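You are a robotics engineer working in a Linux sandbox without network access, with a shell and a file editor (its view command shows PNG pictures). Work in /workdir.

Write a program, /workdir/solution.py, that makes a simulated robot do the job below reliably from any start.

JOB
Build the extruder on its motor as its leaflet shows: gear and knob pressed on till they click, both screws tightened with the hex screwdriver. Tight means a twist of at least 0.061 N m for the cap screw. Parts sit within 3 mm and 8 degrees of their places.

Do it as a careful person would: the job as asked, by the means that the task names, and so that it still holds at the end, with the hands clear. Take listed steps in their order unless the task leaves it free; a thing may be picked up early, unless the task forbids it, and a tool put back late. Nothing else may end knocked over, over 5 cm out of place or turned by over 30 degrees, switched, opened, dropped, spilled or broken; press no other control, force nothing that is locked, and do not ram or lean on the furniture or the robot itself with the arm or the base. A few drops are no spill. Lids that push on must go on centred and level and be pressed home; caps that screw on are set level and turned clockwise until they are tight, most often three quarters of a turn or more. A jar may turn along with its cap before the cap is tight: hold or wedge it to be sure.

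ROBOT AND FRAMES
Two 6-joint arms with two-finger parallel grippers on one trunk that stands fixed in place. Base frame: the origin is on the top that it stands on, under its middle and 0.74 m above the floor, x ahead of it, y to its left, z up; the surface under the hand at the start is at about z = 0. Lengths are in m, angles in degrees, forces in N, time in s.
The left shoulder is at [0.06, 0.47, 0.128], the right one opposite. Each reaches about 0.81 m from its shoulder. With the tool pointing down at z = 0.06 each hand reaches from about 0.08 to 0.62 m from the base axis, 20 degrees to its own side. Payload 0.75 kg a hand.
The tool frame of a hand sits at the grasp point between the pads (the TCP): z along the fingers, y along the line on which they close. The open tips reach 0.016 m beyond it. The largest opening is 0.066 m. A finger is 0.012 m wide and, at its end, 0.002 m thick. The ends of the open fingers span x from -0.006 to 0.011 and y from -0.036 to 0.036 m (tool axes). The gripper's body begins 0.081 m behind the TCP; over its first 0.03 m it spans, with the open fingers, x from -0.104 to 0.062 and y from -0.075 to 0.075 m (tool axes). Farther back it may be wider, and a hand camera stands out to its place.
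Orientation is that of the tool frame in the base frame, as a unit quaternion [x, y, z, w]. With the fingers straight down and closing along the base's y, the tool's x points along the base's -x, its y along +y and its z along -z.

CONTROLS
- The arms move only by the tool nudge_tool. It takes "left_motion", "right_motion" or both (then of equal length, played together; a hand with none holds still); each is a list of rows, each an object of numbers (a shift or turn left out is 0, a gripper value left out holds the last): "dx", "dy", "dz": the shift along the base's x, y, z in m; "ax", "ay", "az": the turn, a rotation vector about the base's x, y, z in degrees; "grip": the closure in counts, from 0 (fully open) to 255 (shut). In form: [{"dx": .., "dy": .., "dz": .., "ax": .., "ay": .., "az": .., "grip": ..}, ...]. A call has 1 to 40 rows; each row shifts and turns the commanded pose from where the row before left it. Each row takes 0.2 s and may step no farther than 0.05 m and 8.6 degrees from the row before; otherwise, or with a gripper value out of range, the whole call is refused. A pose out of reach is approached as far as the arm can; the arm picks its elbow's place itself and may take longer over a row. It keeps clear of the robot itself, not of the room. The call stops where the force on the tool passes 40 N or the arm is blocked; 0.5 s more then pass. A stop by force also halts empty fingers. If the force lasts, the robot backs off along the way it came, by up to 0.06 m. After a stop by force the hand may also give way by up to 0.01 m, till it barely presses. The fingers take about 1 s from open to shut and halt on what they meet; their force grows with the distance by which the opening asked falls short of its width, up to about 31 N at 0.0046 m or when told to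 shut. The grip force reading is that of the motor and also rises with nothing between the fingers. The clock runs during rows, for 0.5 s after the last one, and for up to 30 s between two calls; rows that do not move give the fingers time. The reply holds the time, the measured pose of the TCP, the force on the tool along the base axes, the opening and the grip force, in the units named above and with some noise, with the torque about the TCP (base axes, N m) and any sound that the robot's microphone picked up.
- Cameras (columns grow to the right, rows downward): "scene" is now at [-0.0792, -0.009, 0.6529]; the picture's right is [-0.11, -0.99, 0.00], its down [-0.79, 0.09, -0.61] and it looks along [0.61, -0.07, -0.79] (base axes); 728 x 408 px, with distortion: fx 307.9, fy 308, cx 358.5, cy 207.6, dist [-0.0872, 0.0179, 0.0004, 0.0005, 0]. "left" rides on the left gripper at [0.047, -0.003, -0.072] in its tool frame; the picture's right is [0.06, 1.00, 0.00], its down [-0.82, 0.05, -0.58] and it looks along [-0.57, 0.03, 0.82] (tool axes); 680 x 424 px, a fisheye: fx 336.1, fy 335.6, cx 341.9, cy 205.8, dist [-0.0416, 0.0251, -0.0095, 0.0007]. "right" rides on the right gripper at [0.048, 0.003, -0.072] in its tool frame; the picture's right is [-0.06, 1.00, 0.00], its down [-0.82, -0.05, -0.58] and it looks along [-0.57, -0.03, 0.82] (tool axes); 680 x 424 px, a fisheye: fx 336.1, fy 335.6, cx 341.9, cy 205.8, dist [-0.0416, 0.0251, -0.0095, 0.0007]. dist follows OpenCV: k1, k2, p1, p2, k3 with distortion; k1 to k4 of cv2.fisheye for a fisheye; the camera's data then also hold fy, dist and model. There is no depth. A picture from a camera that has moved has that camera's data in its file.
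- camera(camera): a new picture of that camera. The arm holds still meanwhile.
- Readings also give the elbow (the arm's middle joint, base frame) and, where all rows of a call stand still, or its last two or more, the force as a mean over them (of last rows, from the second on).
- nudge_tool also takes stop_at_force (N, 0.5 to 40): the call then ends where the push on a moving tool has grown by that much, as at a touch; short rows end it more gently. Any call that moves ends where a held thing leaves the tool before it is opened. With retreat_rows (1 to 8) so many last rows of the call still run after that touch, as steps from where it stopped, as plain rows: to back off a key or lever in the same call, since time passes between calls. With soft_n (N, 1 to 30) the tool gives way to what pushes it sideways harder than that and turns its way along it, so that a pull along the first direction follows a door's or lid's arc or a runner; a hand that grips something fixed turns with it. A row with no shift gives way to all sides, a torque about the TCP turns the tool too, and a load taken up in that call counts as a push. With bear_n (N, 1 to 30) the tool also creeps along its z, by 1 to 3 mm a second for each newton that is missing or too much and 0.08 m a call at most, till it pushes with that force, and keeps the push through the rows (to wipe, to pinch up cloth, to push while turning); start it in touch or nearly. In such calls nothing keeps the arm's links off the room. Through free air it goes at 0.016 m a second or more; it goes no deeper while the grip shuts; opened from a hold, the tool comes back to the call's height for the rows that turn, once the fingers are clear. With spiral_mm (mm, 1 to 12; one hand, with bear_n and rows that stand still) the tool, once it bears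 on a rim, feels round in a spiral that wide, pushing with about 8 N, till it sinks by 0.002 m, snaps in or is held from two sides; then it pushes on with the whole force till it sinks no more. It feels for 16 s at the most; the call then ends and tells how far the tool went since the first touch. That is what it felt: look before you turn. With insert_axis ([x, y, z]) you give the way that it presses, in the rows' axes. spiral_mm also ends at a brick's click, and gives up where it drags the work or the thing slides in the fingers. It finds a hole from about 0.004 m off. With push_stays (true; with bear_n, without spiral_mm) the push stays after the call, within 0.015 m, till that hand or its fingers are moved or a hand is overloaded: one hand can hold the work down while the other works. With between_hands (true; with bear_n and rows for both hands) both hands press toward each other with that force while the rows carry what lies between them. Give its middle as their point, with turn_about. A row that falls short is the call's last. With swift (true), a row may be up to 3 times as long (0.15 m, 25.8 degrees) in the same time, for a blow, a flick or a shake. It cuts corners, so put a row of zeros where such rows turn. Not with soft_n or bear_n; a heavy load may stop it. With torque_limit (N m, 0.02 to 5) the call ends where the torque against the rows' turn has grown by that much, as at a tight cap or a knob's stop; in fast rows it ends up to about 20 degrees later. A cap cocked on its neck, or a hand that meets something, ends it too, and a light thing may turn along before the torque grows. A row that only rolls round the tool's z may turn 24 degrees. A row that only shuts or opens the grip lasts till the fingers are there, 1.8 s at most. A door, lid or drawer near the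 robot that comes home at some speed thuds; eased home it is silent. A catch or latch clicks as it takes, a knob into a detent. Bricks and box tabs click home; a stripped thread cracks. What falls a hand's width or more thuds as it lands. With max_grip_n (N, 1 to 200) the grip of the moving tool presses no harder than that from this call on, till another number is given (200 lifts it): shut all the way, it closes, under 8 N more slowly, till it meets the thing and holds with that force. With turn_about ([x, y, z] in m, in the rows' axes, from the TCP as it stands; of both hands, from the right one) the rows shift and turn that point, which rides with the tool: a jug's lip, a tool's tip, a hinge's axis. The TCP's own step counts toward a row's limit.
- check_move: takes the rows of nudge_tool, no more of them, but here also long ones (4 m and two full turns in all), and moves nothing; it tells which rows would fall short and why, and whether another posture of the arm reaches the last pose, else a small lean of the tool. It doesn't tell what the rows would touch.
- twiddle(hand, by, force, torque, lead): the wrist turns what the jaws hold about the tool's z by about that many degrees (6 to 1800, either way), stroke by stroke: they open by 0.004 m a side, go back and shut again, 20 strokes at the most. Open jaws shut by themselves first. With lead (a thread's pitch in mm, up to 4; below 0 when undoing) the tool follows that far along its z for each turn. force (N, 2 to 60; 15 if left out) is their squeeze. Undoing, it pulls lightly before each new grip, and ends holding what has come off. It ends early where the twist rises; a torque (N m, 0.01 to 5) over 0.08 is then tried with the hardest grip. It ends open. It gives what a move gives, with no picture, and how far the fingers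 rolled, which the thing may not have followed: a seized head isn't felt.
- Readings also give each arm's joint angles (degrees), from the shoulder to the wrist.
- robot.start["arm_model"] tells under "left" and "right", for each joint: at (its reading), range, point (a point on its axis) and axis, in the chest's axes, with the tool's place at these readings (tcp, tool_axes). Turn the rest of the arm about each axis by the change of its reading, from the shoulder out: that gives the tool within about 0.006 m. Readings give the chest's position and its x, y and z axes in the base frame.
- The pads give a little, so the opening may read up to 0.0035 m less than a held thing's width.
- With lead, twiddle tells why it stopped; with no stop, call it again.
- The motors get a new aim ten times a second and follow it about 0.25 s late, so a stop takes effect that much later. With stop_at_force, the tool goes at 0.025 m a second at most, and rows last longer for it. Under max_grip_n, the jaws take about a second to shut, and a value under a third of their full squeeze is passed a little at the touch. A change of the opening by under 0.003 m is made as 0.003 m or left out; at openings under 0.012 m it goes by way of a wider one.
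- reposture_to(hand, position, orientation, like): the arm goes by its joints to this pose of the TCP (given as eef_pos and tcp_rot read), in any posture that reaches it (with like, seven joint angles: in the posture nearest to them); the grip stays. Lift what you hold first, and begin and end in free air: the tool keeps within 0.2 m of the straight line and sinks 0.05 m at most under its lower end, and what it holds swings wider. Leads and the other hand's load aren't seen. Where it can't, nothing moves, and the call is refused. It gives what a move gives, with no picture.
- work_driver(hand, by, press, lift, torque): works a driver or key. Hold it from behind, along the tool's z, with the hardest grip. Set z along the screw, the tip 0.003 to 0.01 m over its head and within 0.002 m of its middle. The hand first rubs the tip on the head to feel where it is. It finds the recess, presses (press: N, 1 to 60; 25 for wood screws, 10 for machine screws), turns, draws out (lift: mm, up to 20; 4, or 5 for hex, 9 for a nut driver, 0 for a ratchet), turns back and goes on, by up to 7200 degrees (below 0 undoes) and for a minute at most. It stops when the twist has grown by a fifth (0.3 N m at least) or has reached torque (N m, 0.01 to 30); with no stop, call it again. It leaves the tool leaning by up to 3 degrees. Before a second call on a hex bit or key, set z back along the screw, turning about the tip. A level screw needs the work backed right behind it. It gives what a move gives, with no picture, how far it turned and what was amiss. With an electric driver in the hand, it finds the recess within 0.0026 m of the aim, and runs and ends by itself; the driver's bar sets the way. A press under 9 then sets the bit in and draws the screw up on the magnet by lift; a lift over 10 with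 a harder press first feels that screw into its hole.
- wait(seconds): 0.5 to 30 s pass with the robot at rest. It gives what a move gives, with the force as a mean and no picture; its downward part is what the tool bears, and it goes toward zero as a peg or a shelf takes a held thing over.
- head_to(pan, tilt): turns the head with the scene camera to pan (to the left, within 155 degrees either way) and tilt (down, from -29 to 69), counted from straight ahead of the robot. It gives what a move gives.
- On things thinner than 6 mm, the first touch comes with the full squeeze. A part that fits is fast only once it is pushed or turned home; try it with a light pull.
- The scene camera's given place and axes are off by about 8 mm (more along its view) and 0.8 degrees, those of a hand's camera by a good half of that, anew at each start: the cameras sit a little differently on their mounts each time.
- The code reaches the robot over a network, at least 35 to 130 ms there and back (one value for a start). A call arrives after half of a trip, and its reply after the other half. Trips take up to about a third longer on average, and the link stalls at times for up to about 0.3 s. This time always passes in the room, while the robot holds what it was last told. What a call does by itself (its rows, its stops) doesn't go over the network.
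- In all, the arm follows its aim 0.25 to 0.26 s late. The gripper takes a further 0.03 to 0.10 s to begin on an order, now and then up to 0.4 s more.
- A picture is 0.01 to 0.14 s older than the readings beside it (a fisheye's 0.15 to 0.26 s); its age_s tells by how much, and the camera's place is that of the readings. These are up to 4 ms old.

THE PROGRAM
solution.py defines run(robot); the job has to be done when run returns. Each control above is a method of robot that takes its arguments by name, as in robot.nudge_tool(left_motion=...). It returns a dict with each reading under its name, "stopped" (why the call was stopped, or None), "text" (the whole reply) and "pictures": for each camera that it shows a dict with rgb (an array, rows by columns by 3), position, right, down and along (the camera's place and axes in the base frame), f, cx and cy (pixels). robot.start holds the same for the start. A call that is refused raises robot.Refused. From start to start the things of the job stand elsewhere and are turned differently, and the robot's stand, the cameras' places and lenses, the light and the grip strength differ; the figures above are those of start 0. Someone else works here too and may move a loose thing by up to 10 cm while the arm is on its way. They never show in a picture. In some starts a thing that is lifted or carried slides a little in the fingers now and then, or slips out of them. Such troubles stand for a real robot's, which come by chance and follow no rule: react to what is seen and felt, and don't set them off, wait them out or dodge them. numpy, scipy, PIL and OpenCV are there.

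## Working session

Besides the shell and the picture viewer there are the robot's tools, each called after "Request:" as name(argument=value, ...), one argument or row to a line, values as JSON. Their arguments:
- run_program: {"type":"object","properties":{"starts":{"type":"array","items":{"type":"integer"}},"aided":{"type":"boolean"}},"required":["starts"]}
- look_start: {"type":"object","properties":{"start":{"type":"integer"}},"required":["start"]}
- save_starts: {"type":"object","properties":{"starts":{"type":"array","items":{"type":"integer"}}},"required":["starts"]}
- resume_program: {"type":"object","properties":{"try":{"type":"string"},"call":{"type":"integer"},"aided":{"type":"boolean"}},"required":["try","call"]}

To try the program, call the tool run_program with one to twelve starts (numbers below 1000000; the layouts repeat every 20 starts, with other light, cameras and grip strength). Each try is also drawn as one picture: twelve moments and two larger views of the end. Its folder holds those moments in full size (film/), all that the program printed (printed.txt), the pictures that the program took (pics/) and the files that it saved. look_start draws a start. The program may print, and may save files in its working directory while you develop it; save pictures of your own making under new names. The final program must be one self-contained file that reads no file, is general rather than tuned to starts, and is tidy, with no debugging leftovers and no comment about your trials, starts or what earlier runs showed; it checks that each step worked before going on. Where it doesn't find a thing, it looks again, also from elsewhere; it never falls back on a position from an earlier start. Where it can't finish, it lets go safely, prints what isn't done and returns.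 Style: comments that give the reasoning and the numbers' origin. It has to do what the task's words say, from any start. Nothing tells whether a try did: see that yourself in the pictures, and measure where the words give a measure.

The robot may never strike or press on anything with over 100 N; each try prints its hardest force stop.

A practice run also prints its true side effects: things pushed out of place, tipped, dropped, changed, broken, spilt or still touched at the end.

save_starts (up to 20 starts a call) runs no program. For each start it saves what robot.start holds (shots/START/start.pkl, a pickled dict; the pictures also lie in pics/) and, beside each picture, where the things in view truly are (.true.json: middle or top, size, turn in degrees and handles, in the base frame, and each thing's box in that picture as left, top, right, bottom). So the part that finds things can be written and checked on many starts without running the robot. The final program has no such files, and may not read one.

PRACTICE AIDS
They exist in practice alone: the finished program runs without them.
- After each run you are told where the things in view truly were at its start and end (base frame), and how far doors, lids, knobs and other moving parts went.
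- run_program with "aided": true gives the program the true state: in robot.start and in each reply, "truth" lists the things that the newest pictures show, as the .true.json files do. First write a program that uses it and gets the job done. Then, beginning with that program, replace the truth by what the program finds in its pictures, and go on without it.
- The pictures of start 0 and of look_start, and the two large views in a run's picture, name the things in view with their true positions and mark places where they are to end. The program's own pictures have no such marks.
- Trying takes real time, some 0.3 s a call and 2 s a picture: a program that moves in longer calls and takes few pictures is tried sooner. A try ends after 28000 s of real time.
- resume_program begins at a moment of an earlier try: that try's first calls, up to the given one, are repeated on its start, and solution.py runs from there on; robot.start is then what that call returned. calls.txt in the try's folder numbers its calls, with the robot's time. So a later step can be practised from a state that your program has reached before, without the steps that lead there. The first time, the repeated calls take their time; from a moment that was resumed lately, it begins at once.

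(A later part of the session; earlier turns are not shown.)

View /workdir/dev/m0.png

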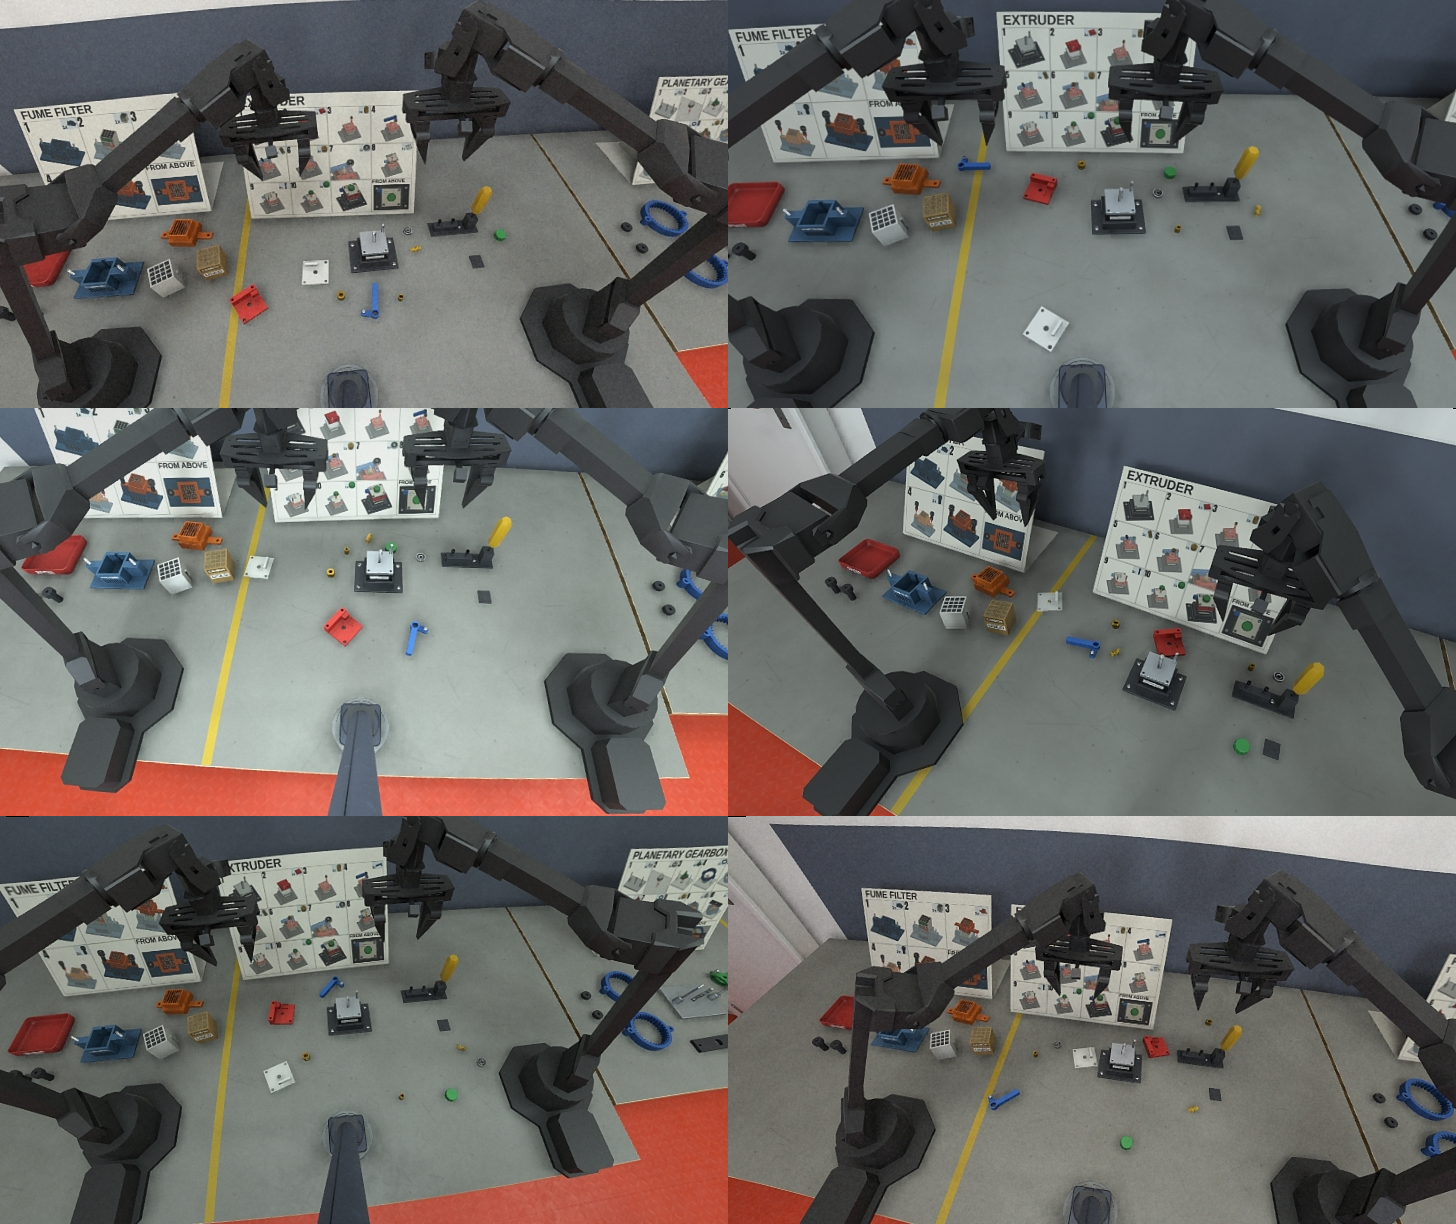

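View /workdir/dev/m6.png

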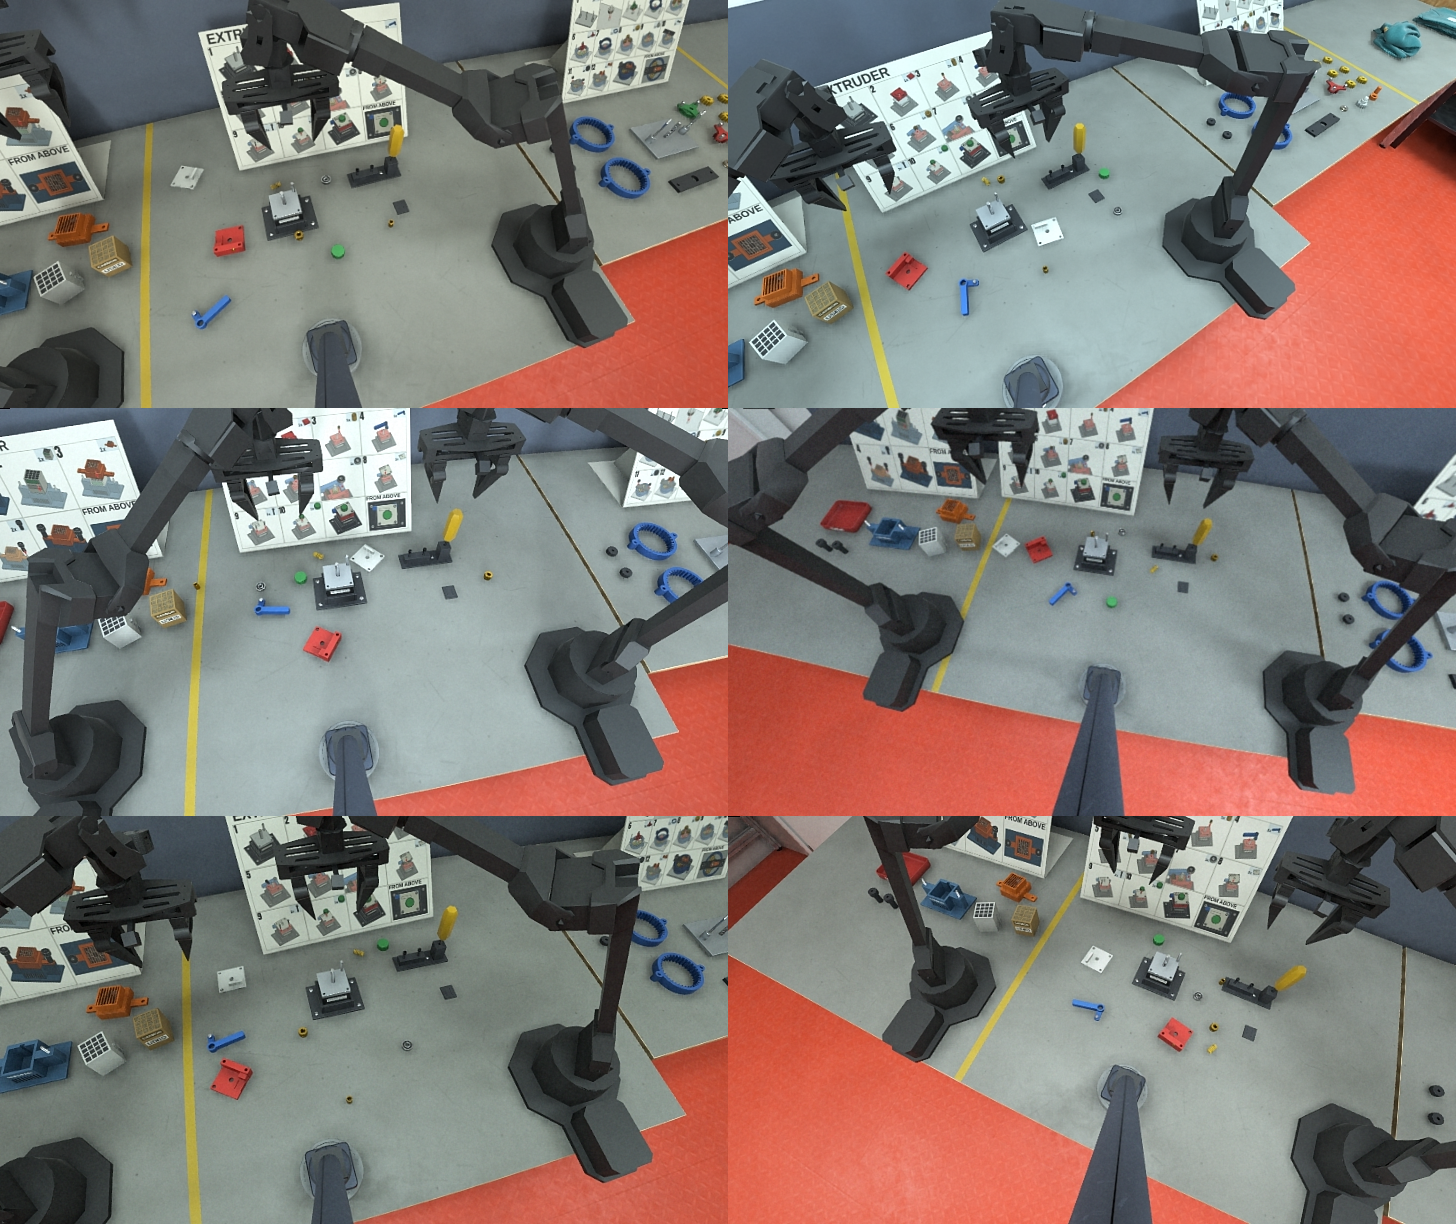

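```bash
cd /workdir; cat > dev/base.py <<'E'
import numpy as np, cv2, pickle
from scipy.spatial.transform import Rotation as Rot
np.set_printoptions(precision=4, suppress=True, linewidth=160)
DOWN = np.diag([-1.0, 1.0, -1.0])
def Rz(a): return Rot.from_euler('z', a, degrees=True).as_matrix()
def Ry(a): return Rot.from_euler('y', a, degrees=True).as_matrix()
def Rx(a): return Rot.from_euler('x', a, degrees=True).as_matrix()
class Arm:
    def __init__(s, robot, hand):
        s.r, s.h = robot, hand
        s.last = robot.start
        s.cp, s.cR = s.pos(), s.rot()
    def pos(s): return np.array(s.last[s.h + '_eef_pos'], float)
    def rot(s): return Rot.from_quat(s.last[s.h + '_tcp_rot']).as_matrix()
    def rows(s, p, R, step=0.04, astep=8.0, grip=None):
        d = np.array(p) - s.cp
        w = Rot.from_matrix(R @ s.cR.T).as_rotvec(degrees=True)
        n = max(1, int(np.ceil(np.linalg.norm(d) / step)), int(np.ceil(np.linalg.norm(w) / astep)))
        row = dict(zip(('dx','dy','dz','ax','ay','az'), map(float, np.r_[d / n, w / n])))
        if grip is not None: row['grip'] = grip
        return [dict(row) for _ in range(n)]
    def go(s, p, R=None, step=0.04, astep=8.0, grip=None, **kw):
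        R = s.cR if R is None else R
        s.last = s.r.nudge_tool(**{s.h + '_motion': s.rows(p, R, step, astep, grip)}, **kw)
        s.cp, s.cR = np.array(p, float), R
        e = Rot.from_matrix(s.rot() @ R.T).as_rotvec(degrees=True)
        print(s.h, 'go', s.cp, 'err mm', (s.pos() - s.cp) * 1e3, 'deg', e, 'F', s.last[s.h + '_wrist_force'], s.last['stopped'], 't', s.last['time'], list(s.last['pictures']))
        return s.last
E
cat dev/base.py > solution.py; cat >> solution.py <<'E'
def run(robot):
    L, R = Arm(robot, 'left'), Arm(robot, 'right')
    print(robot.start['truth'])
    L.go([0.25, 0.35, 0.3], DOWN)
    print(L.last['text']); print(L.last.keys())
    # leaflet
    Rv = Ry(-25) @ DOWN
    cam = np.array([0.048, 0.003, -0.072])
    for z in (0.30, 0.22, 0.15):
        for y in (-0.15, -0.05, 0.05, 0.15):
            xl = 0.412 + (z - 0.07) * 0.36
            c = np.array([xl - 0.135, y, z + 0.0])
            if z < 0.2: c[2] = 0.19; c[0] = 0.30
            R.go(c - Rv @ cam, Rv)
            r = robot.camera(camera='right')
    print(r['text']); print(r.keys()); print(r['truth'])
E
```

```text
(no output)
```

Request:
run_program(
  starts=[0],
  aided=true,
)

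```text
start 0: the program ran to its end; ended at 20 s after 25 calls; force stops 0; side effects: none; picture: runs/003_start0/film.png
truly, at the start (base frame, m): extruder body middle [0.194, 0.198, 0.011], turned 122.0 degrees; pivot bush middle [0.176, -0.125, 0.008], turned -98.0 degrees; tension lever middle [0.178, -0.06, 0.007], turned 172.0 degrees; idler bearing middle [0.347, -0.175, 0.004], turned 35.0 degrees; extruder cover middle [0.258, 0.056, 0.007], turned -93.0 degrees; pressure spring middle [0.293, -0.184, 0.005], turned 12.0 degrees; cap screw middle [0.345, -0.25, 0.022], turned 90.0 degrees; cap screw middle [0.345, -0.284, 0.022], turned 90.0 degrees; drive gear middle [0.194, 0.001, 0.007], turned -158.0 degrees; feed knob middle [0.307, -0.401, 0.007], turned 174.0 degrees; hex screwdriver middle [0.343, -0.331, 0.076], turned -90.0 degrees; extruder leaflet middle [0.508, 0.002, 0.133], turned -94.0 degrees; spent cartridge middle [0.292, 0.286, 0.028], turned -78.0 degrees; spring rest middle [0.245, -0.32, 0.003], turned -90.0 degrees; fan hood middle [0.39, 0.38, 0.02], turned -96.0 degrees; new cartridge middle [0.261, 0.383, 0.028], turned -155.0 degrees
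truly, at the end (base frame, m): extruder body middle [0.194, 0.198, 0.011], turned 122.0 degrees; pivot bush middle [0.176, -0.125, 0.008], turned -98.0 degrees; tension lever middle [0.178, -0.06, 0.007], turned 172.0 degrees; idler bearing middle [0.347, -0.175, 0.004], turned 35.0 degrees; extruder cover middle [0.258, 0.056, 0.007], turned -93.0 degrees; pressure spring middle [0.293, -0.184, 0.005], turned 12.0 degrees; cap screw middle [0.345, -0.25, 0.022], turned 90.0 degrees; cap screw middle [0.345, -0.284, 0.022], turned 90.0 degrees; drive gear middle [0.194, 0.001, 0.007], turned -158.0 degrees; feed knob middle [0.307, -0.401, 0.007], turned 174.0 degrees; extruder leaflet middle [0.508, 0.002, 0.133], turned -94.0 degrees; new cartridge middle [0.261, 0.383, 0.028], turned -155.0 degrees; hex screwdriver middle [0.342, -0.328, 0.075], turned -90.0 degrees; spent cartridge middle [0.292, 0.286, 0.028], turned -78.0 degrees; fan hood middle [0.39, 0.38, 0.02], turned -96.0 degrees; spring rest middle [0.245, -0.32, 0.003], turned -90.0 degrees
 []
right go [0.3739 0.147  0.145 ] err mm [  -2.3313 -185.6      -5.5315] deg [-0.3478 -0.07    0.5099] F [-2.8, -6.0, -1.1] None t 19.6 []
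taken
dict_keys(['stopped', 'text', 'taken', 'truth', 'pictures'])
[{'name': 'extruder body', 'centre': [0.194, 0.198, 0.011], 'size': [0.059, 0.059, 0.022], 'yaw': 122.0, 'tilt': 0, 'foot_top_z': [0.0, 0.022]}, {'name': 'pivot bush', 'centre': [0.176, -0.125, 0.008], 'size': [0.011, 0.011, 0.016], 'yaw': -98.0, 'tilt': 0, 'foot_top_z': [0.0, 0.016]}, {'name': 'tension lever', 'centre': [0.178, -0.06, 0.007], 'size': [0.075, 0.038, 0.014], 'yaw': 172.0, 'tilt': 0, 'foot_top_z': [0.0, 0.014]}, {'name': 'idler bearing', 'centre': [0.347, -0.175, 0.004], 'size': [0.022, 0.022, 0.007], 'yaw': 35.0, 'tilt': 0, 'foot_top_z': [0.0, 0.007]}, {'name': 'extruder cover', 'centre': [0.258, 0.056, 0.007], 'size': [0.059, 0.059, 0.014], 'yaw': -93.0, 'tilt': 0, 'foot_top_z': [0.0, 0.014]}, {'name': 'pressure spring', 'centre': [0.293, -0.184, 0.005], 'size': [0.011, 0.023, 0.011], 'yaw': 12.0, 'tilt': 0, 'foot_top_z': [0.0, 0.011]}, {'name': 'cap screw', 'centre': [0.345, -0.25, 0.022], 'size': [0.008, 0.008, 0.035], 'yaw': 90.0, 'tilt': 0, 'foot_top_z': [0.004, 0.039]}, {'name': 'cap screw', 'centre': [0.345, -0.284, 0.022], 'size': [0.008, 0.008, 0.035], 'yaw': 90.0, 'tilt': 0, 'foot_top_z': [0.004, 0.039]}, {'name': 'drive gear', 'centre': [0.194, 0.001, 0.007], 'size': [0.018, 0.018, 0.014], 'yaw': -158.0, 'tilt': 0, 'foot_top_z': [0.0, 0.014]}, {'name': 'feed knob', 'centre': [0.307, -0.401, 0.007], 'size': [0.028, 0.028, 0.014], 'yaw': 174.0, 'tilt': 0, 'foot_top_z': [0.0, 0.014]}, {'name': 'extruder leaflet', 'centre': [0.508, 0.002, 0.133], 'size': [0.42, 0.193, 0.265], 'yaw': -94.0, 'tilt': 0, 'foot_top_z': [0.0, 0.265]}, {'name': 'new cartridge', 'centre': [0.261, 0.383, 0.028], 'size': [0.05, 0.054, 0.056], 'yaw': -155.0, 'tilt': 0, 'foot_top_z': [0.0, 0.056]}, {'name': 'hex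 screwdriver', 'centre': [0.342, -0.328, 0.075], 'size': [0.028, 0.024, 0.143], 'yaw': -90.0, 'tilt': 4, 'foot_top_z': [0.003, 0.148]}, {'name': 'spent cartridge', 'centre': [0.292, 0.286, 0.028], 'size': [0.05, 0.054, 0.056], 'yaw': -78.0, 'tilt': 0, 'foot_top_z': [0.0, 0.056]}, {'name': 'fan hood', 'centre': [0.39, 0.38, 0.02], 'size': [0.134, 0.062, 0.04], 'yaw': -96.0, 'tilt': 0, 'foot_top_z': [0.0, 0.04]}, {'name': 'spring rest', 'centre': [0.245, -0.32, 0.003], 'size': [0.028, 0.032, 0.005], 'yaw': -90.0, 'tilt': 0, 'foot_top_z': [0.0, 0.005]}]
```

```bash
cd /workdir; cut -c1-260 runs/003_start0/printed.txt; ls runs/003_start0 runs/003_start0/pics; cat runs/003_start0/calls.txt | cut -c1-200
```

```text
[{'name': 'extruder body', 'centre': [0.194, 0.198, 0.011], 'size': [0.059, 0.059, 0.022], 'yaw': 122.0, 'tilt': 0, 'foot_top_z': [0.0, 0.022]}, {'name': 'pivot bush', 'centre': [0.176, -0.125, 0.008], 'size': [0.011, 0.011, 0.016], 'yaw': -98.0, 'tilt': 0, 'f
left go [0.25 0.35 0.3 ] err mm [ 1.5 -0.6  8.3] deg [-0.5729 -0.4584  0.2292] F [2.0, -1.5, 1.6] None t 2.0 []
time: 2.0
left_eef_pos: [0.2515, 0.3494, 0.3083]
left_tcp_rot: [-0.002, 1.0, -0.005, 0.004]
left_wrist_force: [2.0, -1.5, 1.6]
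left_moment: [-0.04, -0.15, 0.03]
left_width: 0.066
left_finger_force: 0.0
left_joint angles: [31.9, -23.5, 0.0, 97.8, 0.3, 105.0, 32.1]
left_elbow: [0.0049, 0.5041, 0.4271]
right_eef_pos: [0.3008, -0.1858, 0.2985]
right_tcp_rot: [-0.003, 1.0, -0.005, -0.004]
right_wrist_force: [0.5, 1.5, 1.6]
right_moment: [-0.08, 0.0, -0.02]
right_width: 0.066
right_finger_force: 0.1
right_joint angles: [49.7, 4.9, 0.0, 70.4, 0.0, 105.5, 49.4]
right_elbow: [0.1151, -0.405, 0.4219]
left joints allow a turn about the tool's z of: [200.0, -140.0]
chest position: [-0.0001, -0.0001, 0.128]
chest axes: [[1.0, 0.0, 0.0], [0.0, 1.0, 0.0], [0.0, 0.0, 1.0]]
head pan, tilt: [-6.3, 52.2]
dict_keys(['stopped', 'text', 'time', 'left_eef_pos', 'left_tcp_rot', 'left_wrist_force', 'left_moment', 'left_width', 'left_finger_force', 'left_joint angles', 'left_elbow', 'right_eef_pos', 'right_tcp_rot', 'right_wrist_force', 'right_moment', 'right_width',
right go [ 0.4337 -0.153   0.255 ] err mm [-6.1313 -0.1     0.2685] deg [0.3483 0.4023 0.5467] F [0.1, -0.6, 1.4] None t 3.4 []
right go [ 0.4337 -0.053   0.255 ] err mm [-3.9313 -0.1    -4.0315] deg [-0.0992  0.2903  0.4474] F [-4.5, -6.6, -2.3] None t 4.8 []
right go [0.4337 0.047  0.255 ] err mm [ -3.1313 -79.8     -2.9315] deg [0.0375 0.1784 0.3603] F [-1.6, -4.0, -1.4] None t 5.7 []
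right go [0.4337 0.147  0.255 ] err mm [  -2.7313 -179.4      -3.3315] deg [-0.0496  0.1785  0.2237] F [-3.0, -3.1, -0.7] None t 6.7 []
right go [ 0.4049 -0.153   0.175 ] err mm [  -2.1313 -181.6      -4.9315] deg [-0.0248  0.6263  0.1119] F [3.3, 2.5, 1.1] None t 9.3 []
right go [ 0.4049 -0.053   0.175 ] err mm [  -4.3313 -184.2      -5.3315] deg [0.286  0.2903 0.2981] F [-2.8, -2.7, -1.4] None t 10.6 []
right go [0.4049 0.047  0.175 ] err mm [  -4.9313 -184.5      -4.6315] deg [0.0375 0.2903 0.3604] F [-3.2, -4.1, -1.4] None t 11.9 []
right go [0.4049 0.147  0.175 ] err mm [  -3.6313 -185.2      -6.5315] deg [-0.2358  0.2903  0.5345] F [-3.5, -5.6, -2.3] None t 13.3 []
right go [ 0.3739 -0.153   0.145 ] err mm [  -3.4313 -180.5      -3.4315] deg [-0.0496  0.5143  0.2238] F [3.4, 2.0, -0.3] None t 15.6 []
right go [ 0.3739 -0.053   0.145 ] err mm [  -5.3313 -184.2      -2.2315] deg [0.1989 0.1785 0.1614] F [-2.6, -3.5, -1.4] None t 16.9 []
right go [0.3739 0.047  0.145 ] err mm [  -6.9313 -184.7      -2.7315] deg [0.0127 0.1784 0.4721] F [-2.6, -3.3, -0.9] None t 18.2 []
right go [0.3739 0.147  0.145 ] err mm [  -2.3313 -185.6      -5.5315] deg [-0.3478 -0.07    0.5099] F [-2.8, -6.0, -1.1] None t 19.6 []
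taken
dict_keys(['stopped', 'text', 'taken', 'truth', 'pictures'])
[{'name': 'extruder body', 'centre': [0.194, 0.198, 0.011], 'size': [0.059, 0.059, 0.022], 'yaw': 122.0, 'tilt': 0, 'foot_top_z': [0.0, 0.022]}, {'name': 'pivot bush', 'centre': [0.176, -0.125, 0.008], 'size': [0.011, 0.011, 0.016], 'yaw': -98.0, 'tilt': 0, 'f
runs/003_start0:
calls.txt
film
film.png
pics
printed.txt
solution.py

runs/003_start0/pics:
000_left.json
000_left.png
000_right.json
000_right.png
000_scene.json
000_scene.png
003_right.json
003_right.png
005_right.json
005_right.png
008_right.json
008_right.png
010_right.json
010_right.png
012_right.json
012_right.png
014_right.json
014_right.png
017_right.json
017_right.png
019_right.json
019_right.png
021_right.json
021_right.png
024_right.json
024_right.png
026_right.json
026_right.png
028_right.json
028_right.png
1 2.0 s nudge_tool
2 3.4 s nudge_tool
3 3.5 s camera
4 4.8 s nudge_tool
5 4.9 s camera
6 5.7 s nudge_tool
7 5.8 s camera
8 6.7 s nudge_tool
9 6.8 s camera
10 9.3 s nudge_tool
11 9.4 s camera
12 10.6 s nudge_tool
13 10.7 s camera
14 11.9 s nudge_tool
15 12.0 s camera
16 13.3 s nudge_tool
17 13.4 s camera
18 15.6 s nudge_tool
19 15.7 s camera
20 16.9 s nudge_tool
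21 17.0 s camera
22 18.2 s nudge_tool
23 18.3 s camera
24 19.6 s nudge_tool
25 19.6 s camera
```

View /workdir/runs/003_start0/film.png

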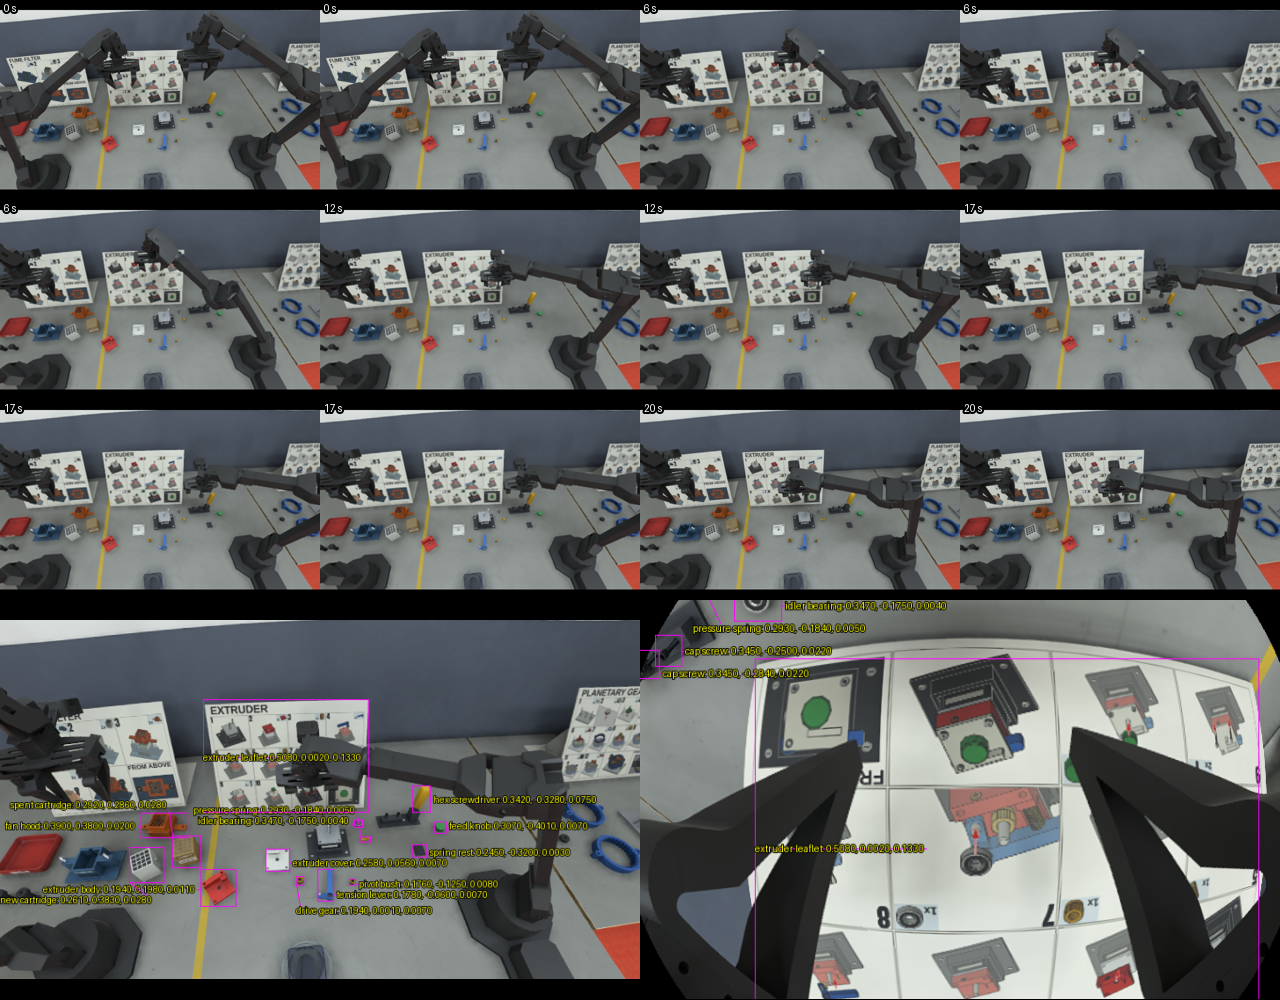

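```bash
cd /workdir; python3 -c "
import cv2,numpy as np,glob
fs=sorted(glob.glob('runs/003_start0/pics/0[0-9][0-9]_right.png'))[1:]
ims=[cv2.imread(f)[::-1,::-1] for f in fs]
sel=[ims[i] for i in (0,1,2,6,7,10)]
cv2.imwrite('dev/a.png',np.vstack([np.hstack(sel[i:i+2]) for i in range(0,6,2)]))
"
```

```text
(no output)
```

View /workdir/dev/a.png

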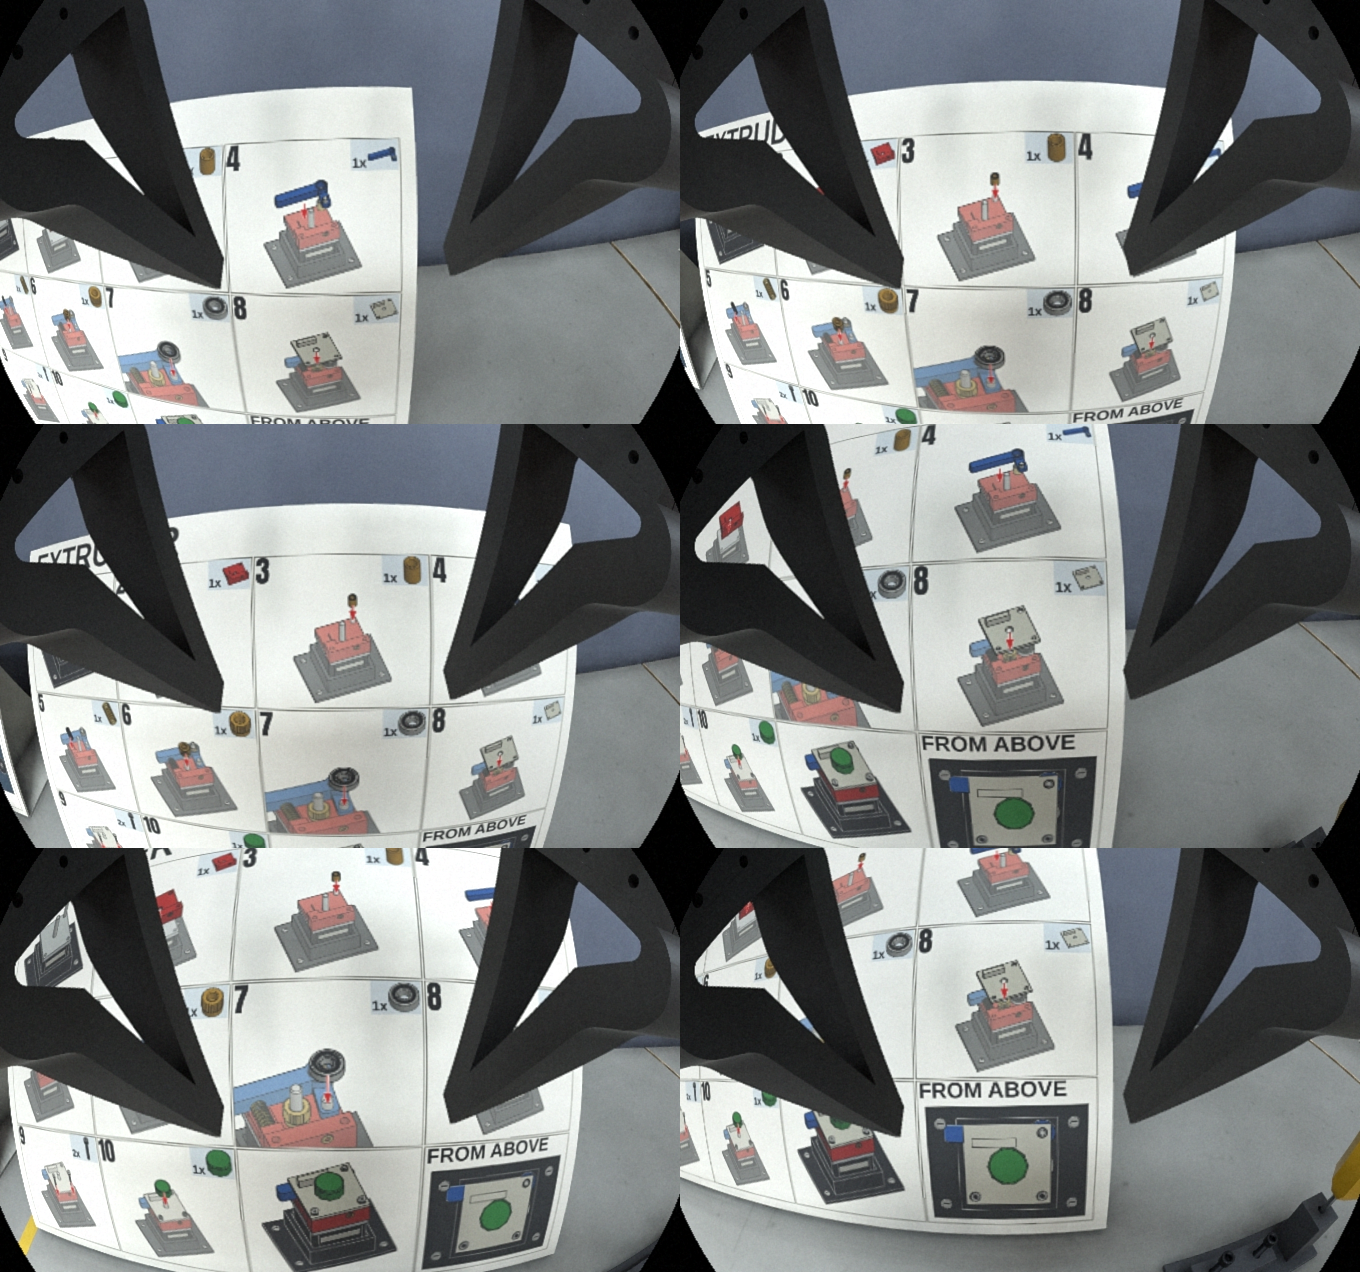

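```bash
cd /workdir; cat > dev/cam.py <<'E'
import numpy as np, cv2, json
def load(path):
    d=json.load(open(path+'.json')); d['rgb']=cv2.imread(path+'.png')[...,::-1].copy()
    for k in ('position','right','down','along','dist'): d[k]=np.array(d[k],float)
    return d
def axes(p): 
    M=np.array([p['right'],p['down'],p['along']]).T
    u,s,v=np.linalg.svd(M); return u@v
def proj_cam(p,c):
    c=np.asarray(c,float); k=p['dist']
    if p['model']=='fisheye':
        r=np.hypot(c[...,0],c[...,1]); th=np.arctan2(r,c[...,2]); t2=th*th
        s=th*(1+t2*(k[0]+t2*(k[1]+t2*(k[2]+t2*k[3]))))/np.maximum(r,1e-12)
        x,y=c[...,0]*s,c[...,1]*s
    else:
        a,b=c[...,0]/c[...,2],c[...,1]/c[...,2]; r2=a*a+b*b
        s=1+r2*(k[0]+r2*(k[1]+r2*k[4]))
        x=a*s+2*k[2]*a*b+k[3]*(r2+2*a*a); y=b*s+k[2]*(r2+2*b*b)+2*k[3]*a*b
    return np.stack([p['f']*x+p['cx'],p['fy']*y+p['cy']],-1)
def proj(p,X): return proj_cam(p,(np.asarray(X,float)-p['position'])@axes(p))
def ray_cam(p,uv):
    uv=np.asarray(uv,float); k=p['dist']
    x,y=(uv[...,0]-p['cx'])/p['f'],(uv[...,1]-p['cy'])/p['fy']
    if p['model']=='fisheye':
        rd=np.hypot(x,y); th=rd.copy()
        for _ in range(10):
            t2=th*th; th=rd/(1+t2*(k[0]+t2*(k[1]+t2*(k[2]+t2*k[3]))))
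        s=np.sin(th)/np.maximum(rd,1e-12)
        return np.stack([x*s,y*s,np.cos(th)],-1)
    a,b=x.copy(),y.copy()
    for _ in range(15):
        r2=a*a+b*b; s=1+r2*(k[0]+r2*(k[1]+r2*k[4]))
        a,b=(x-2*k[2]*a*b-k[3]*(r2+2*a*a))/s,(y-k[2]*(r2+2*b*b)-2*k[3]*a*b)/s
    d=np.stack([a,b,np.ones_like(a)],-1); return d/np.linalg.norm(d,axis=-1,keepdims=True)
def ray(p,uv): return ray_cam(p,uv)@axes(p).T
def onplane(p,uv,z):
    d=ray(p,uv); return p['position']+d*((z-p['position'][2])/d[...,2])[...,None]
def topview(p,z,x0,x1,y0,y1,res):
    xs=np.arange(x1,x0,-res); ys=np.arange(y1,y0,-res)
    X,Y=np.meshgrid(xs,ys,indexing='ij')
    uv=proj(p,np.stack([X,Y,np.full_like(X,z)],-1)).astype(np.float32)
    return cv2.remap(p['rgb'],uv[...,0],uv[...,1],cv2.INTER_CUBIC)
E
python3 -c "
import sys; sys.path.insert(0,'dev')
from cam import *
import pickle
ims=[]
for s in range(20):
    p=pickle.load(open(f'shots/{s}/start.pkl','rb'))['pictures']['scene']
    im=topview(p,0.004,0.2,0.5,-0.4,0.2,0.0016)
    for x in (0.25,0.3,0.35,0.4): cv2.line(im,(0,int((0.5-x)/0.0016)),(1000,int((0.5-x)/0.0016)),(255,255,0),1)
    for y in (0.1,0,-0.1): cv2.line(im,(int((0.2-y)/0.0016),0),(int((0.2-y)/0.0016),1000),(255,255,0),1)
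    cv2.putText(im,str(s),(5,20),0,0.7,(255,0,0),2)
    ims.append(im)
cv2.imwrite('dev/a.png',np.vstack([np.hstack(ims[i:i+4]) for i in range(0,20,4)])[...,::-1])
"
```

```text
(no output)
```

View /workdir/dev/a.png

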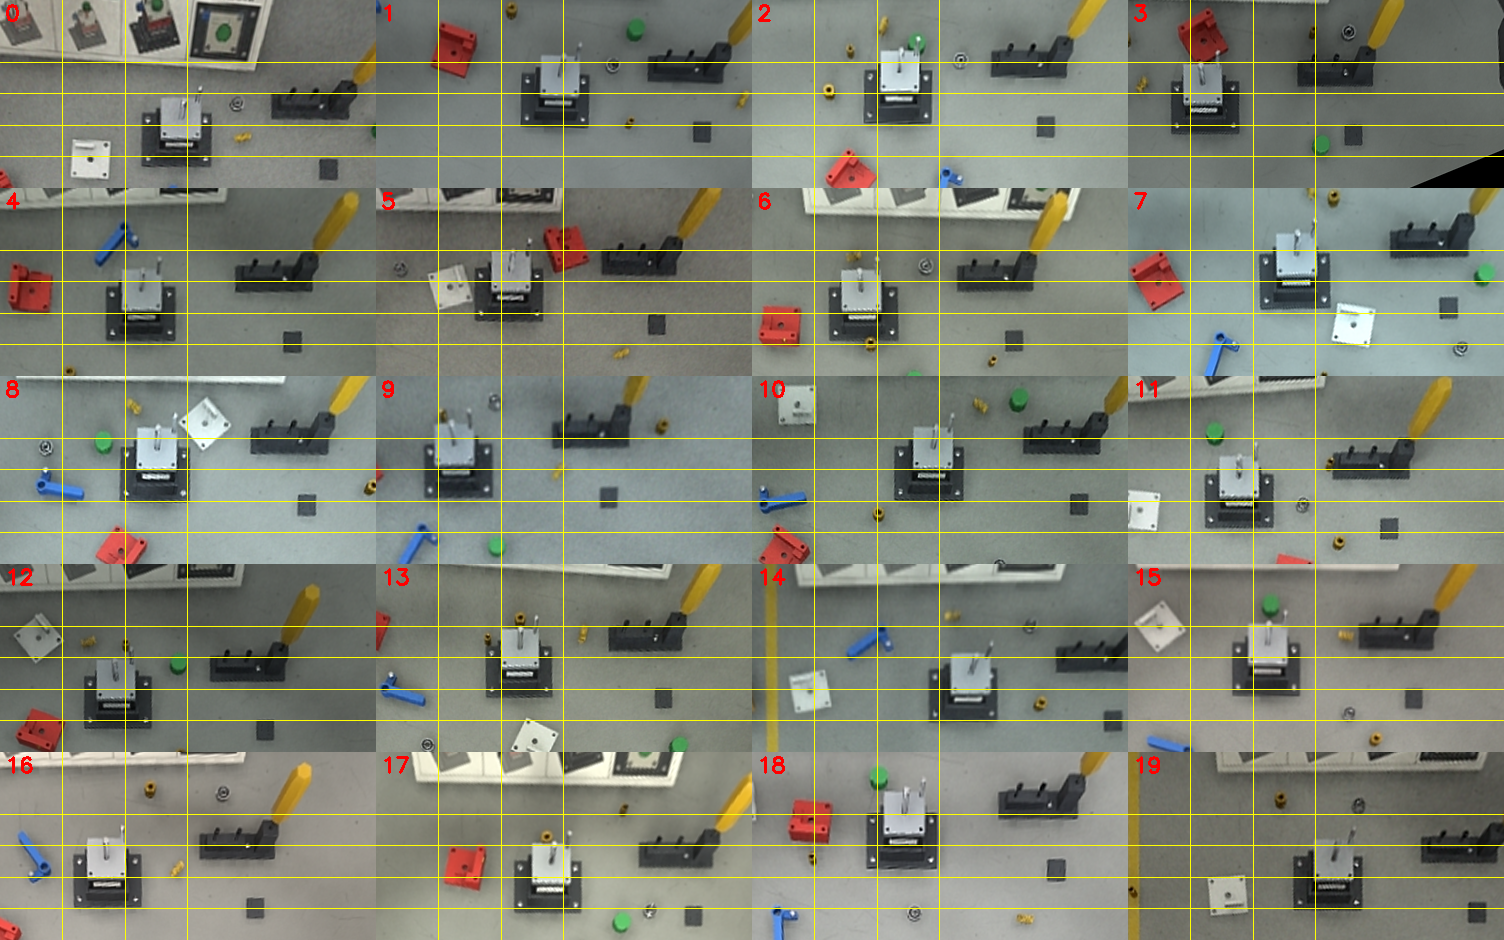

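```bash
cd /workdir; cat >> dev/base.py <<'E'
SH = {'left': np.array([0.06, 0.47, 0.128]), 'right': np.array([0.06, -0.47, 0.128])}
def reach(hand, p, R): return np.linalg.norm(np.array(p) - 0.2 * R[:, 2] - SH[hand])
CAM = {'left': np.array([0.047, -0.003, -0.072]), 'right': np.array([0.048, 0.003, -0.072])}
def view(A, target, dist, yaw, pitch, up=0.0):
    """camera looks at target; pitch: tool tilt (negative: tip forward)"""
    R = Rz(yaw) @ Ry(pitch) @ DOWN
    a = np.radians(35 - up)
    al = R @ np.array([-np.sin(a), 0, np.cos(a)])
    p = np.array(target) - dist * al - R @ CAM[A.h]
    if reach(A.h, p, R) > 0.598: print('too far', p); return None
    A.go(p, R)
    A.r.wait(seconds=0.5)
    return A.r.camera(camera=A.h)
E
cat dev/base.py > solution.py; cat >> solution.py <<'E'
def run(robot):
    L, R = Arm(robot, 'left'), Arm(robot, 'right')
    R.go([0.2, -0.3, 0.3], DOWN)
    # leaflet
    def lf(y, z): return np.array([0.412 + 0.07*y + z * 0.42, y, z])
    for z in (0.195, 0.12, 0.045):
        for y in (0.155, 0.05):
            view(L, lf(y, z), 0.135, 0, -28 if z > 0.1 else -18)
    L.go([0.3, 0.1, 0.2], DOWN)
    L.go([0.2, 0.3, 0.2], DOWN)
    for t in ([0.194, 0.198, 0.011], [0.258, 0.056, 0.007]):
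        for yaw in (0, -60, -120, -180):
            L.go(L.cp * [1, 1, 0] + [0, 0, 0.13])
            view(L, t, 0.13, yaw, 0, up=12)
        L.go(L.cp * [1, 1, 0] + [0, 0, 0.13])
        view(L, t, 0.13, -70, 20, up=10)
        L.go(L.cp * [1, 1, 0] + [0, 0, 0.13])
    L.go([0.2, 0.3, 0.3], DOWN)
    R.go([0.25, -0.15, 0.22], DOWN)
    for t in ([0.285, -0.08, 0.07], [0.178, -0.06, 0.007]):
        for yaw in (0, 60, 120, 180):
            R.go(R.cp * [1, 1, 0] + [0, 0, 0.17])
            view(R, t, 0.14 if t[2] > 0.05 else 0.125, yaw, 0, up=14)
        R.go(R.cp * [1, 1, 0] + [0, 0, 0.17])
        view(R, t, 0.14, 70, 20, up=10)
        R.go(R.cp * [1, 1, 0] + [0, 0, 0.17])
    R.go([0.2, -0.2, 0.2])
    robot.head_to(pan=-10, tilt=58)
    robot.camera(camera='scene')
E
```

```text
(no output)
```

Request:
run_program(
  starts=[0],
)

```text
start 0: the program ran to its end; ended at 124 s after 110 calls; force stops 0; side effects: none; picture: runs/004_start0/film.png
truly, at the start (base frame, m): extruder body middle [0.194, 0.198, 0.011], turned 122.0 degrees; pivot bush middle [0.176, -0.125, 0.008], turned -98.0 degrees; tension lever middle [0.178, -0.06, 0.007], turned 172.0 degrees; idler bearing middle [0.347, -0.175, 0.004], turned 35.0 degrees; extruder cover middle [0.258, 0.056, 0.007], turned -93.0 degrees; pressure spring middle [0.293, -0.184, 0.005], turned 12.0 degrees; cap screw middle [0.345, -0.25, 0.022], turned 90.0 degrees; cap screw middle [0.345, -0.284, 0.022], turned 90.0 degrees; drive gear middle [0.194, 0.001, 0.007], turned -158.0 degrees; feed knob middle [0.307, -0.401, 0.007], turned 174.0 degrees; hex screwdriver middle [0.343, -0.331, 0.076], turned -90.0 degrees; extruder leaflet middle [0.508, 0.002, 0.133], turned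 -94.0 degrees; spent cartridge middle [0.292, 0.286, 0.028], turned -78.0 degrees; spring rest middle [0.245, -0.32, 0.003], turned -90.0 degrees; fan hood middle [0.39, 0.38, 0.02], turned -96.0 degrees; new cartridge middle [0.261, 0.383, 0.028], turned -155.0 degrees
truly, at the end (base frame, m): extruder body middle [0.194, 0.198, 0.011], turned 122.0 degrees; pivot bush middle [0.176, -0.125, 0.008], turned -98.0 degrees; tension lever middle [0.178, -0.06, 0.007], turned 172.0 degrees; idler bearing middle [0.347, -0.175, 0.004], turned 35.0 degrees; extruder cover middle [0.258, 0.056, 0.007], turned -93.0 degrees; pressure spring middle [0.293, -0.184, 0.005], turned 12.0 degrees; cap screw middle [0.345, -0.284, 0.022], turned 90.0 degrees; drive gear middle [0.194, 0.001, 0.007], turned -158.0 degrees; feed knob middle [0.307, -0.401, 0.007], turned 174.0 degrees; hex screwdriver middle [0.343, -0.331, 0.076], turned -90.0 degrees; spring rest middle [0.245, -0.32, 0.003], turned -90.0 degrees; spent cartridge middle [0.292, 0.286, 0.028], turned -78.0 degrees; new cartridge middle [0.261, 0.383, 0.028], turned -155.0 degrees; fan hood middle [0.39, 0.38, 0.02], turned -96.0 degrees; extruder leaflet middle [0.508, 0.002, 0.133], turned -94.0 degrees; filter tub middle [0.28, 0.54, 0.033], turned -90.0 degrees
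0.0834  0.17  ] err mm [ -3.0123  -2.6194 -12.7   ] deg [-1.2718  1.5153 -0.2543] F [0.4, 0.7, -2.6] None t 81.4 []
right go [ 0.2887 -0.0804  0.1287] err mm [-1.4838 -1.0194  3.2987] deg [-0.2783  1.3518 -0.4138] F [0.2, -0.3, 1.4] None t 83.6 []
right go [ 0.2887 -0.0804  0.17  ] err mm [-1.3838 -1.2194 -8.4   ] deg [-1.4268  1.8821 -0.2572] F [-0.7, -1.1, -1.7] None t 85.9 []
right go [ 0.2872 -0.077   0.1287] err mm [ 0.3285 -1.4     1.8987] deg [-1.1459  0.8021 -0.4583] F [1.1, 1.0, 1.9] None t 88.1 []
right go [ 0.2872 -0.077   0.17  ] err mm [ -0.5715  -2.5    -12.    ] deg [-2.5204  1.6039 -0.2291] F [-0.9, 0.3, -2.2] None t 90.3 []
right go [ 0.2907 -0.0732  0.1254] err mm [-2.2503 -1.6527 -2.4924] deg [0.0632 0.854  0.0102] F [-4.0, -6.5, -0.8] None t 93.7 []
right go [ 0.2907 -0.0732  0.17  ] err mm [-2.7503 -0.3527 -5.1   ] deg [ 0.0534  0.9614 -0.3597] F [-4.4, -7.6, -2.2] None t 95.9 []
right go [ 0.2907 -0.0732  0.17  ] err mm [-2.6503 -0.2527 -4.8   ] deg [ 0.0534  0.9614 -0.3597] F [-4.3, -6.6, -1.1] None t 96.7 []
right go [ 0.1812 -0.063   0.0517] err mm [-1.504  -3.3    -7.1976] deg [-0.9167  0.2292  0.1146] F [1.7, 6.5, -1.1] None t 99.3 []
right go [ 0.1812 -0.063   0.17  ] err mm [ -2.404  -2.5   -11.2  ] deg [-1.1459  0.2292  0.1146] F [0.7, 0.6, -2.2] None t 101.7 []
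right go [ 0.1822 -0.0587  0.0517] err mm [-0.7001 -2.9748  2.2024] deg [ 0.2251  0.527  -0.2544] F [0.3, 0.7, 1.5] None t 104.0 []
right go [ 0.1822 -0.0587  0.17  ] err mm [ -2.1001  -2.1748 -12.3   ] deg [-1.2987  1.1032  0.158 ] F [0.2, 1.4, -2.9] None t 106.4 []
right go [ 0.179  -0.0557  0.0517] err mm [ 0.2039 -1.7748  2.9024] deg [-0.4082  0.8973 -0.6696] F [1.6, -0.2, 1.6] None t 108.6 []
right go [ 0.179  -0.0557  0.17  ] err mm [ -2.3961  -4.4748 -14.2   ] deg [-2.1264  1.3601 -0.158 ] F [0.2, 1.0, -1.5] None t 111.0 []
right go [ 0.1748 -0.057   0.0517] err mm [ 0.004  -3.1     2.3024] deg [-1.2604  0.6875 -0.6875] F [0.6, 0.5, 2.0] None t 113.3 []
right go [ 0.1748 -0.057   0.17  ] err mm [ -1.496  -3.6   -12.   ] deg [-2.8641  1.2602 -0.1146] F [0.4, 1.4, -2.7] None t 115.8 []
right go [ 0.1837 -0.0532  0.0624] err mm [-4.1503 -4.2527 -1.8924] deg [-0.0781  0.5932 -0.1953] F [-2.1, -6.5, -0.2] None t 119.2 []
right go [ 0.1837 -0.0532  0.17  ] err mm [ -2.4503  -0.1527 -12.3   ] deg [-1.4114  1.0856 -0.1583] F [0.6, 1.6, -2.4] None t 121.6 []
right go [ 0.2 -0.2  0.2] err mm [-1.6  1.9 -4. ] deg [-0.4115  1.1621 -0.6221] F [2.8, 5.1, 1.5] None t 123.0 []
```

```bash
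cd /workdir; cat > dev/mont.py <<'E'
import cv2,numpy as np,glob,sys,os
# usage: mont.py run cols flip idx...
run,cols,flip=sys.argv[1],int(sys.argv[2]),int(sys.argv[3])
fs=[f for f in sorted(glob.glob(f'runs/{run}*/pics/*.png')) if not os.path.basename(f).startswith('000')]
idx=[]
for a in sys.argv[4:]:
    if ':' in a: i,j=map(int,a.split(':')); idx+=list(range(i,j))
    else: idx.append(int(a))
ims=[]
for i in idx:
    if i>=len(fs): continue
    im=cv2.imread(fs[i]); im=cv2.resize(im,(680,424))
    if flip and 'scene' not in fs[i]: im=im[::-1,::-1].copy()
    cv2.putText(im,f'{i} '+os.path.basename(fs[i]),(5,20),0,0.6,(0,255,255),2); ims.append(im)
while len(ims)%cols: ims.append(np.zeros_like(ims[0]))
cv2.imwrite('dev/a.png',np.vstack([np.hstack(ims[i:i+cols]) for i in range(0,len(ims),cols)]))
print(len(fs))
E
python3 dev/mont.py 004 2 1 0:6; cp dev/a.png dev/b.png; python3 dev/mont.py 004 2 1 6:12; cp dev/a.png dev/c.png;  python3 dev/mont.py 004 2 1 16:22
```

```text
27
27
27
```

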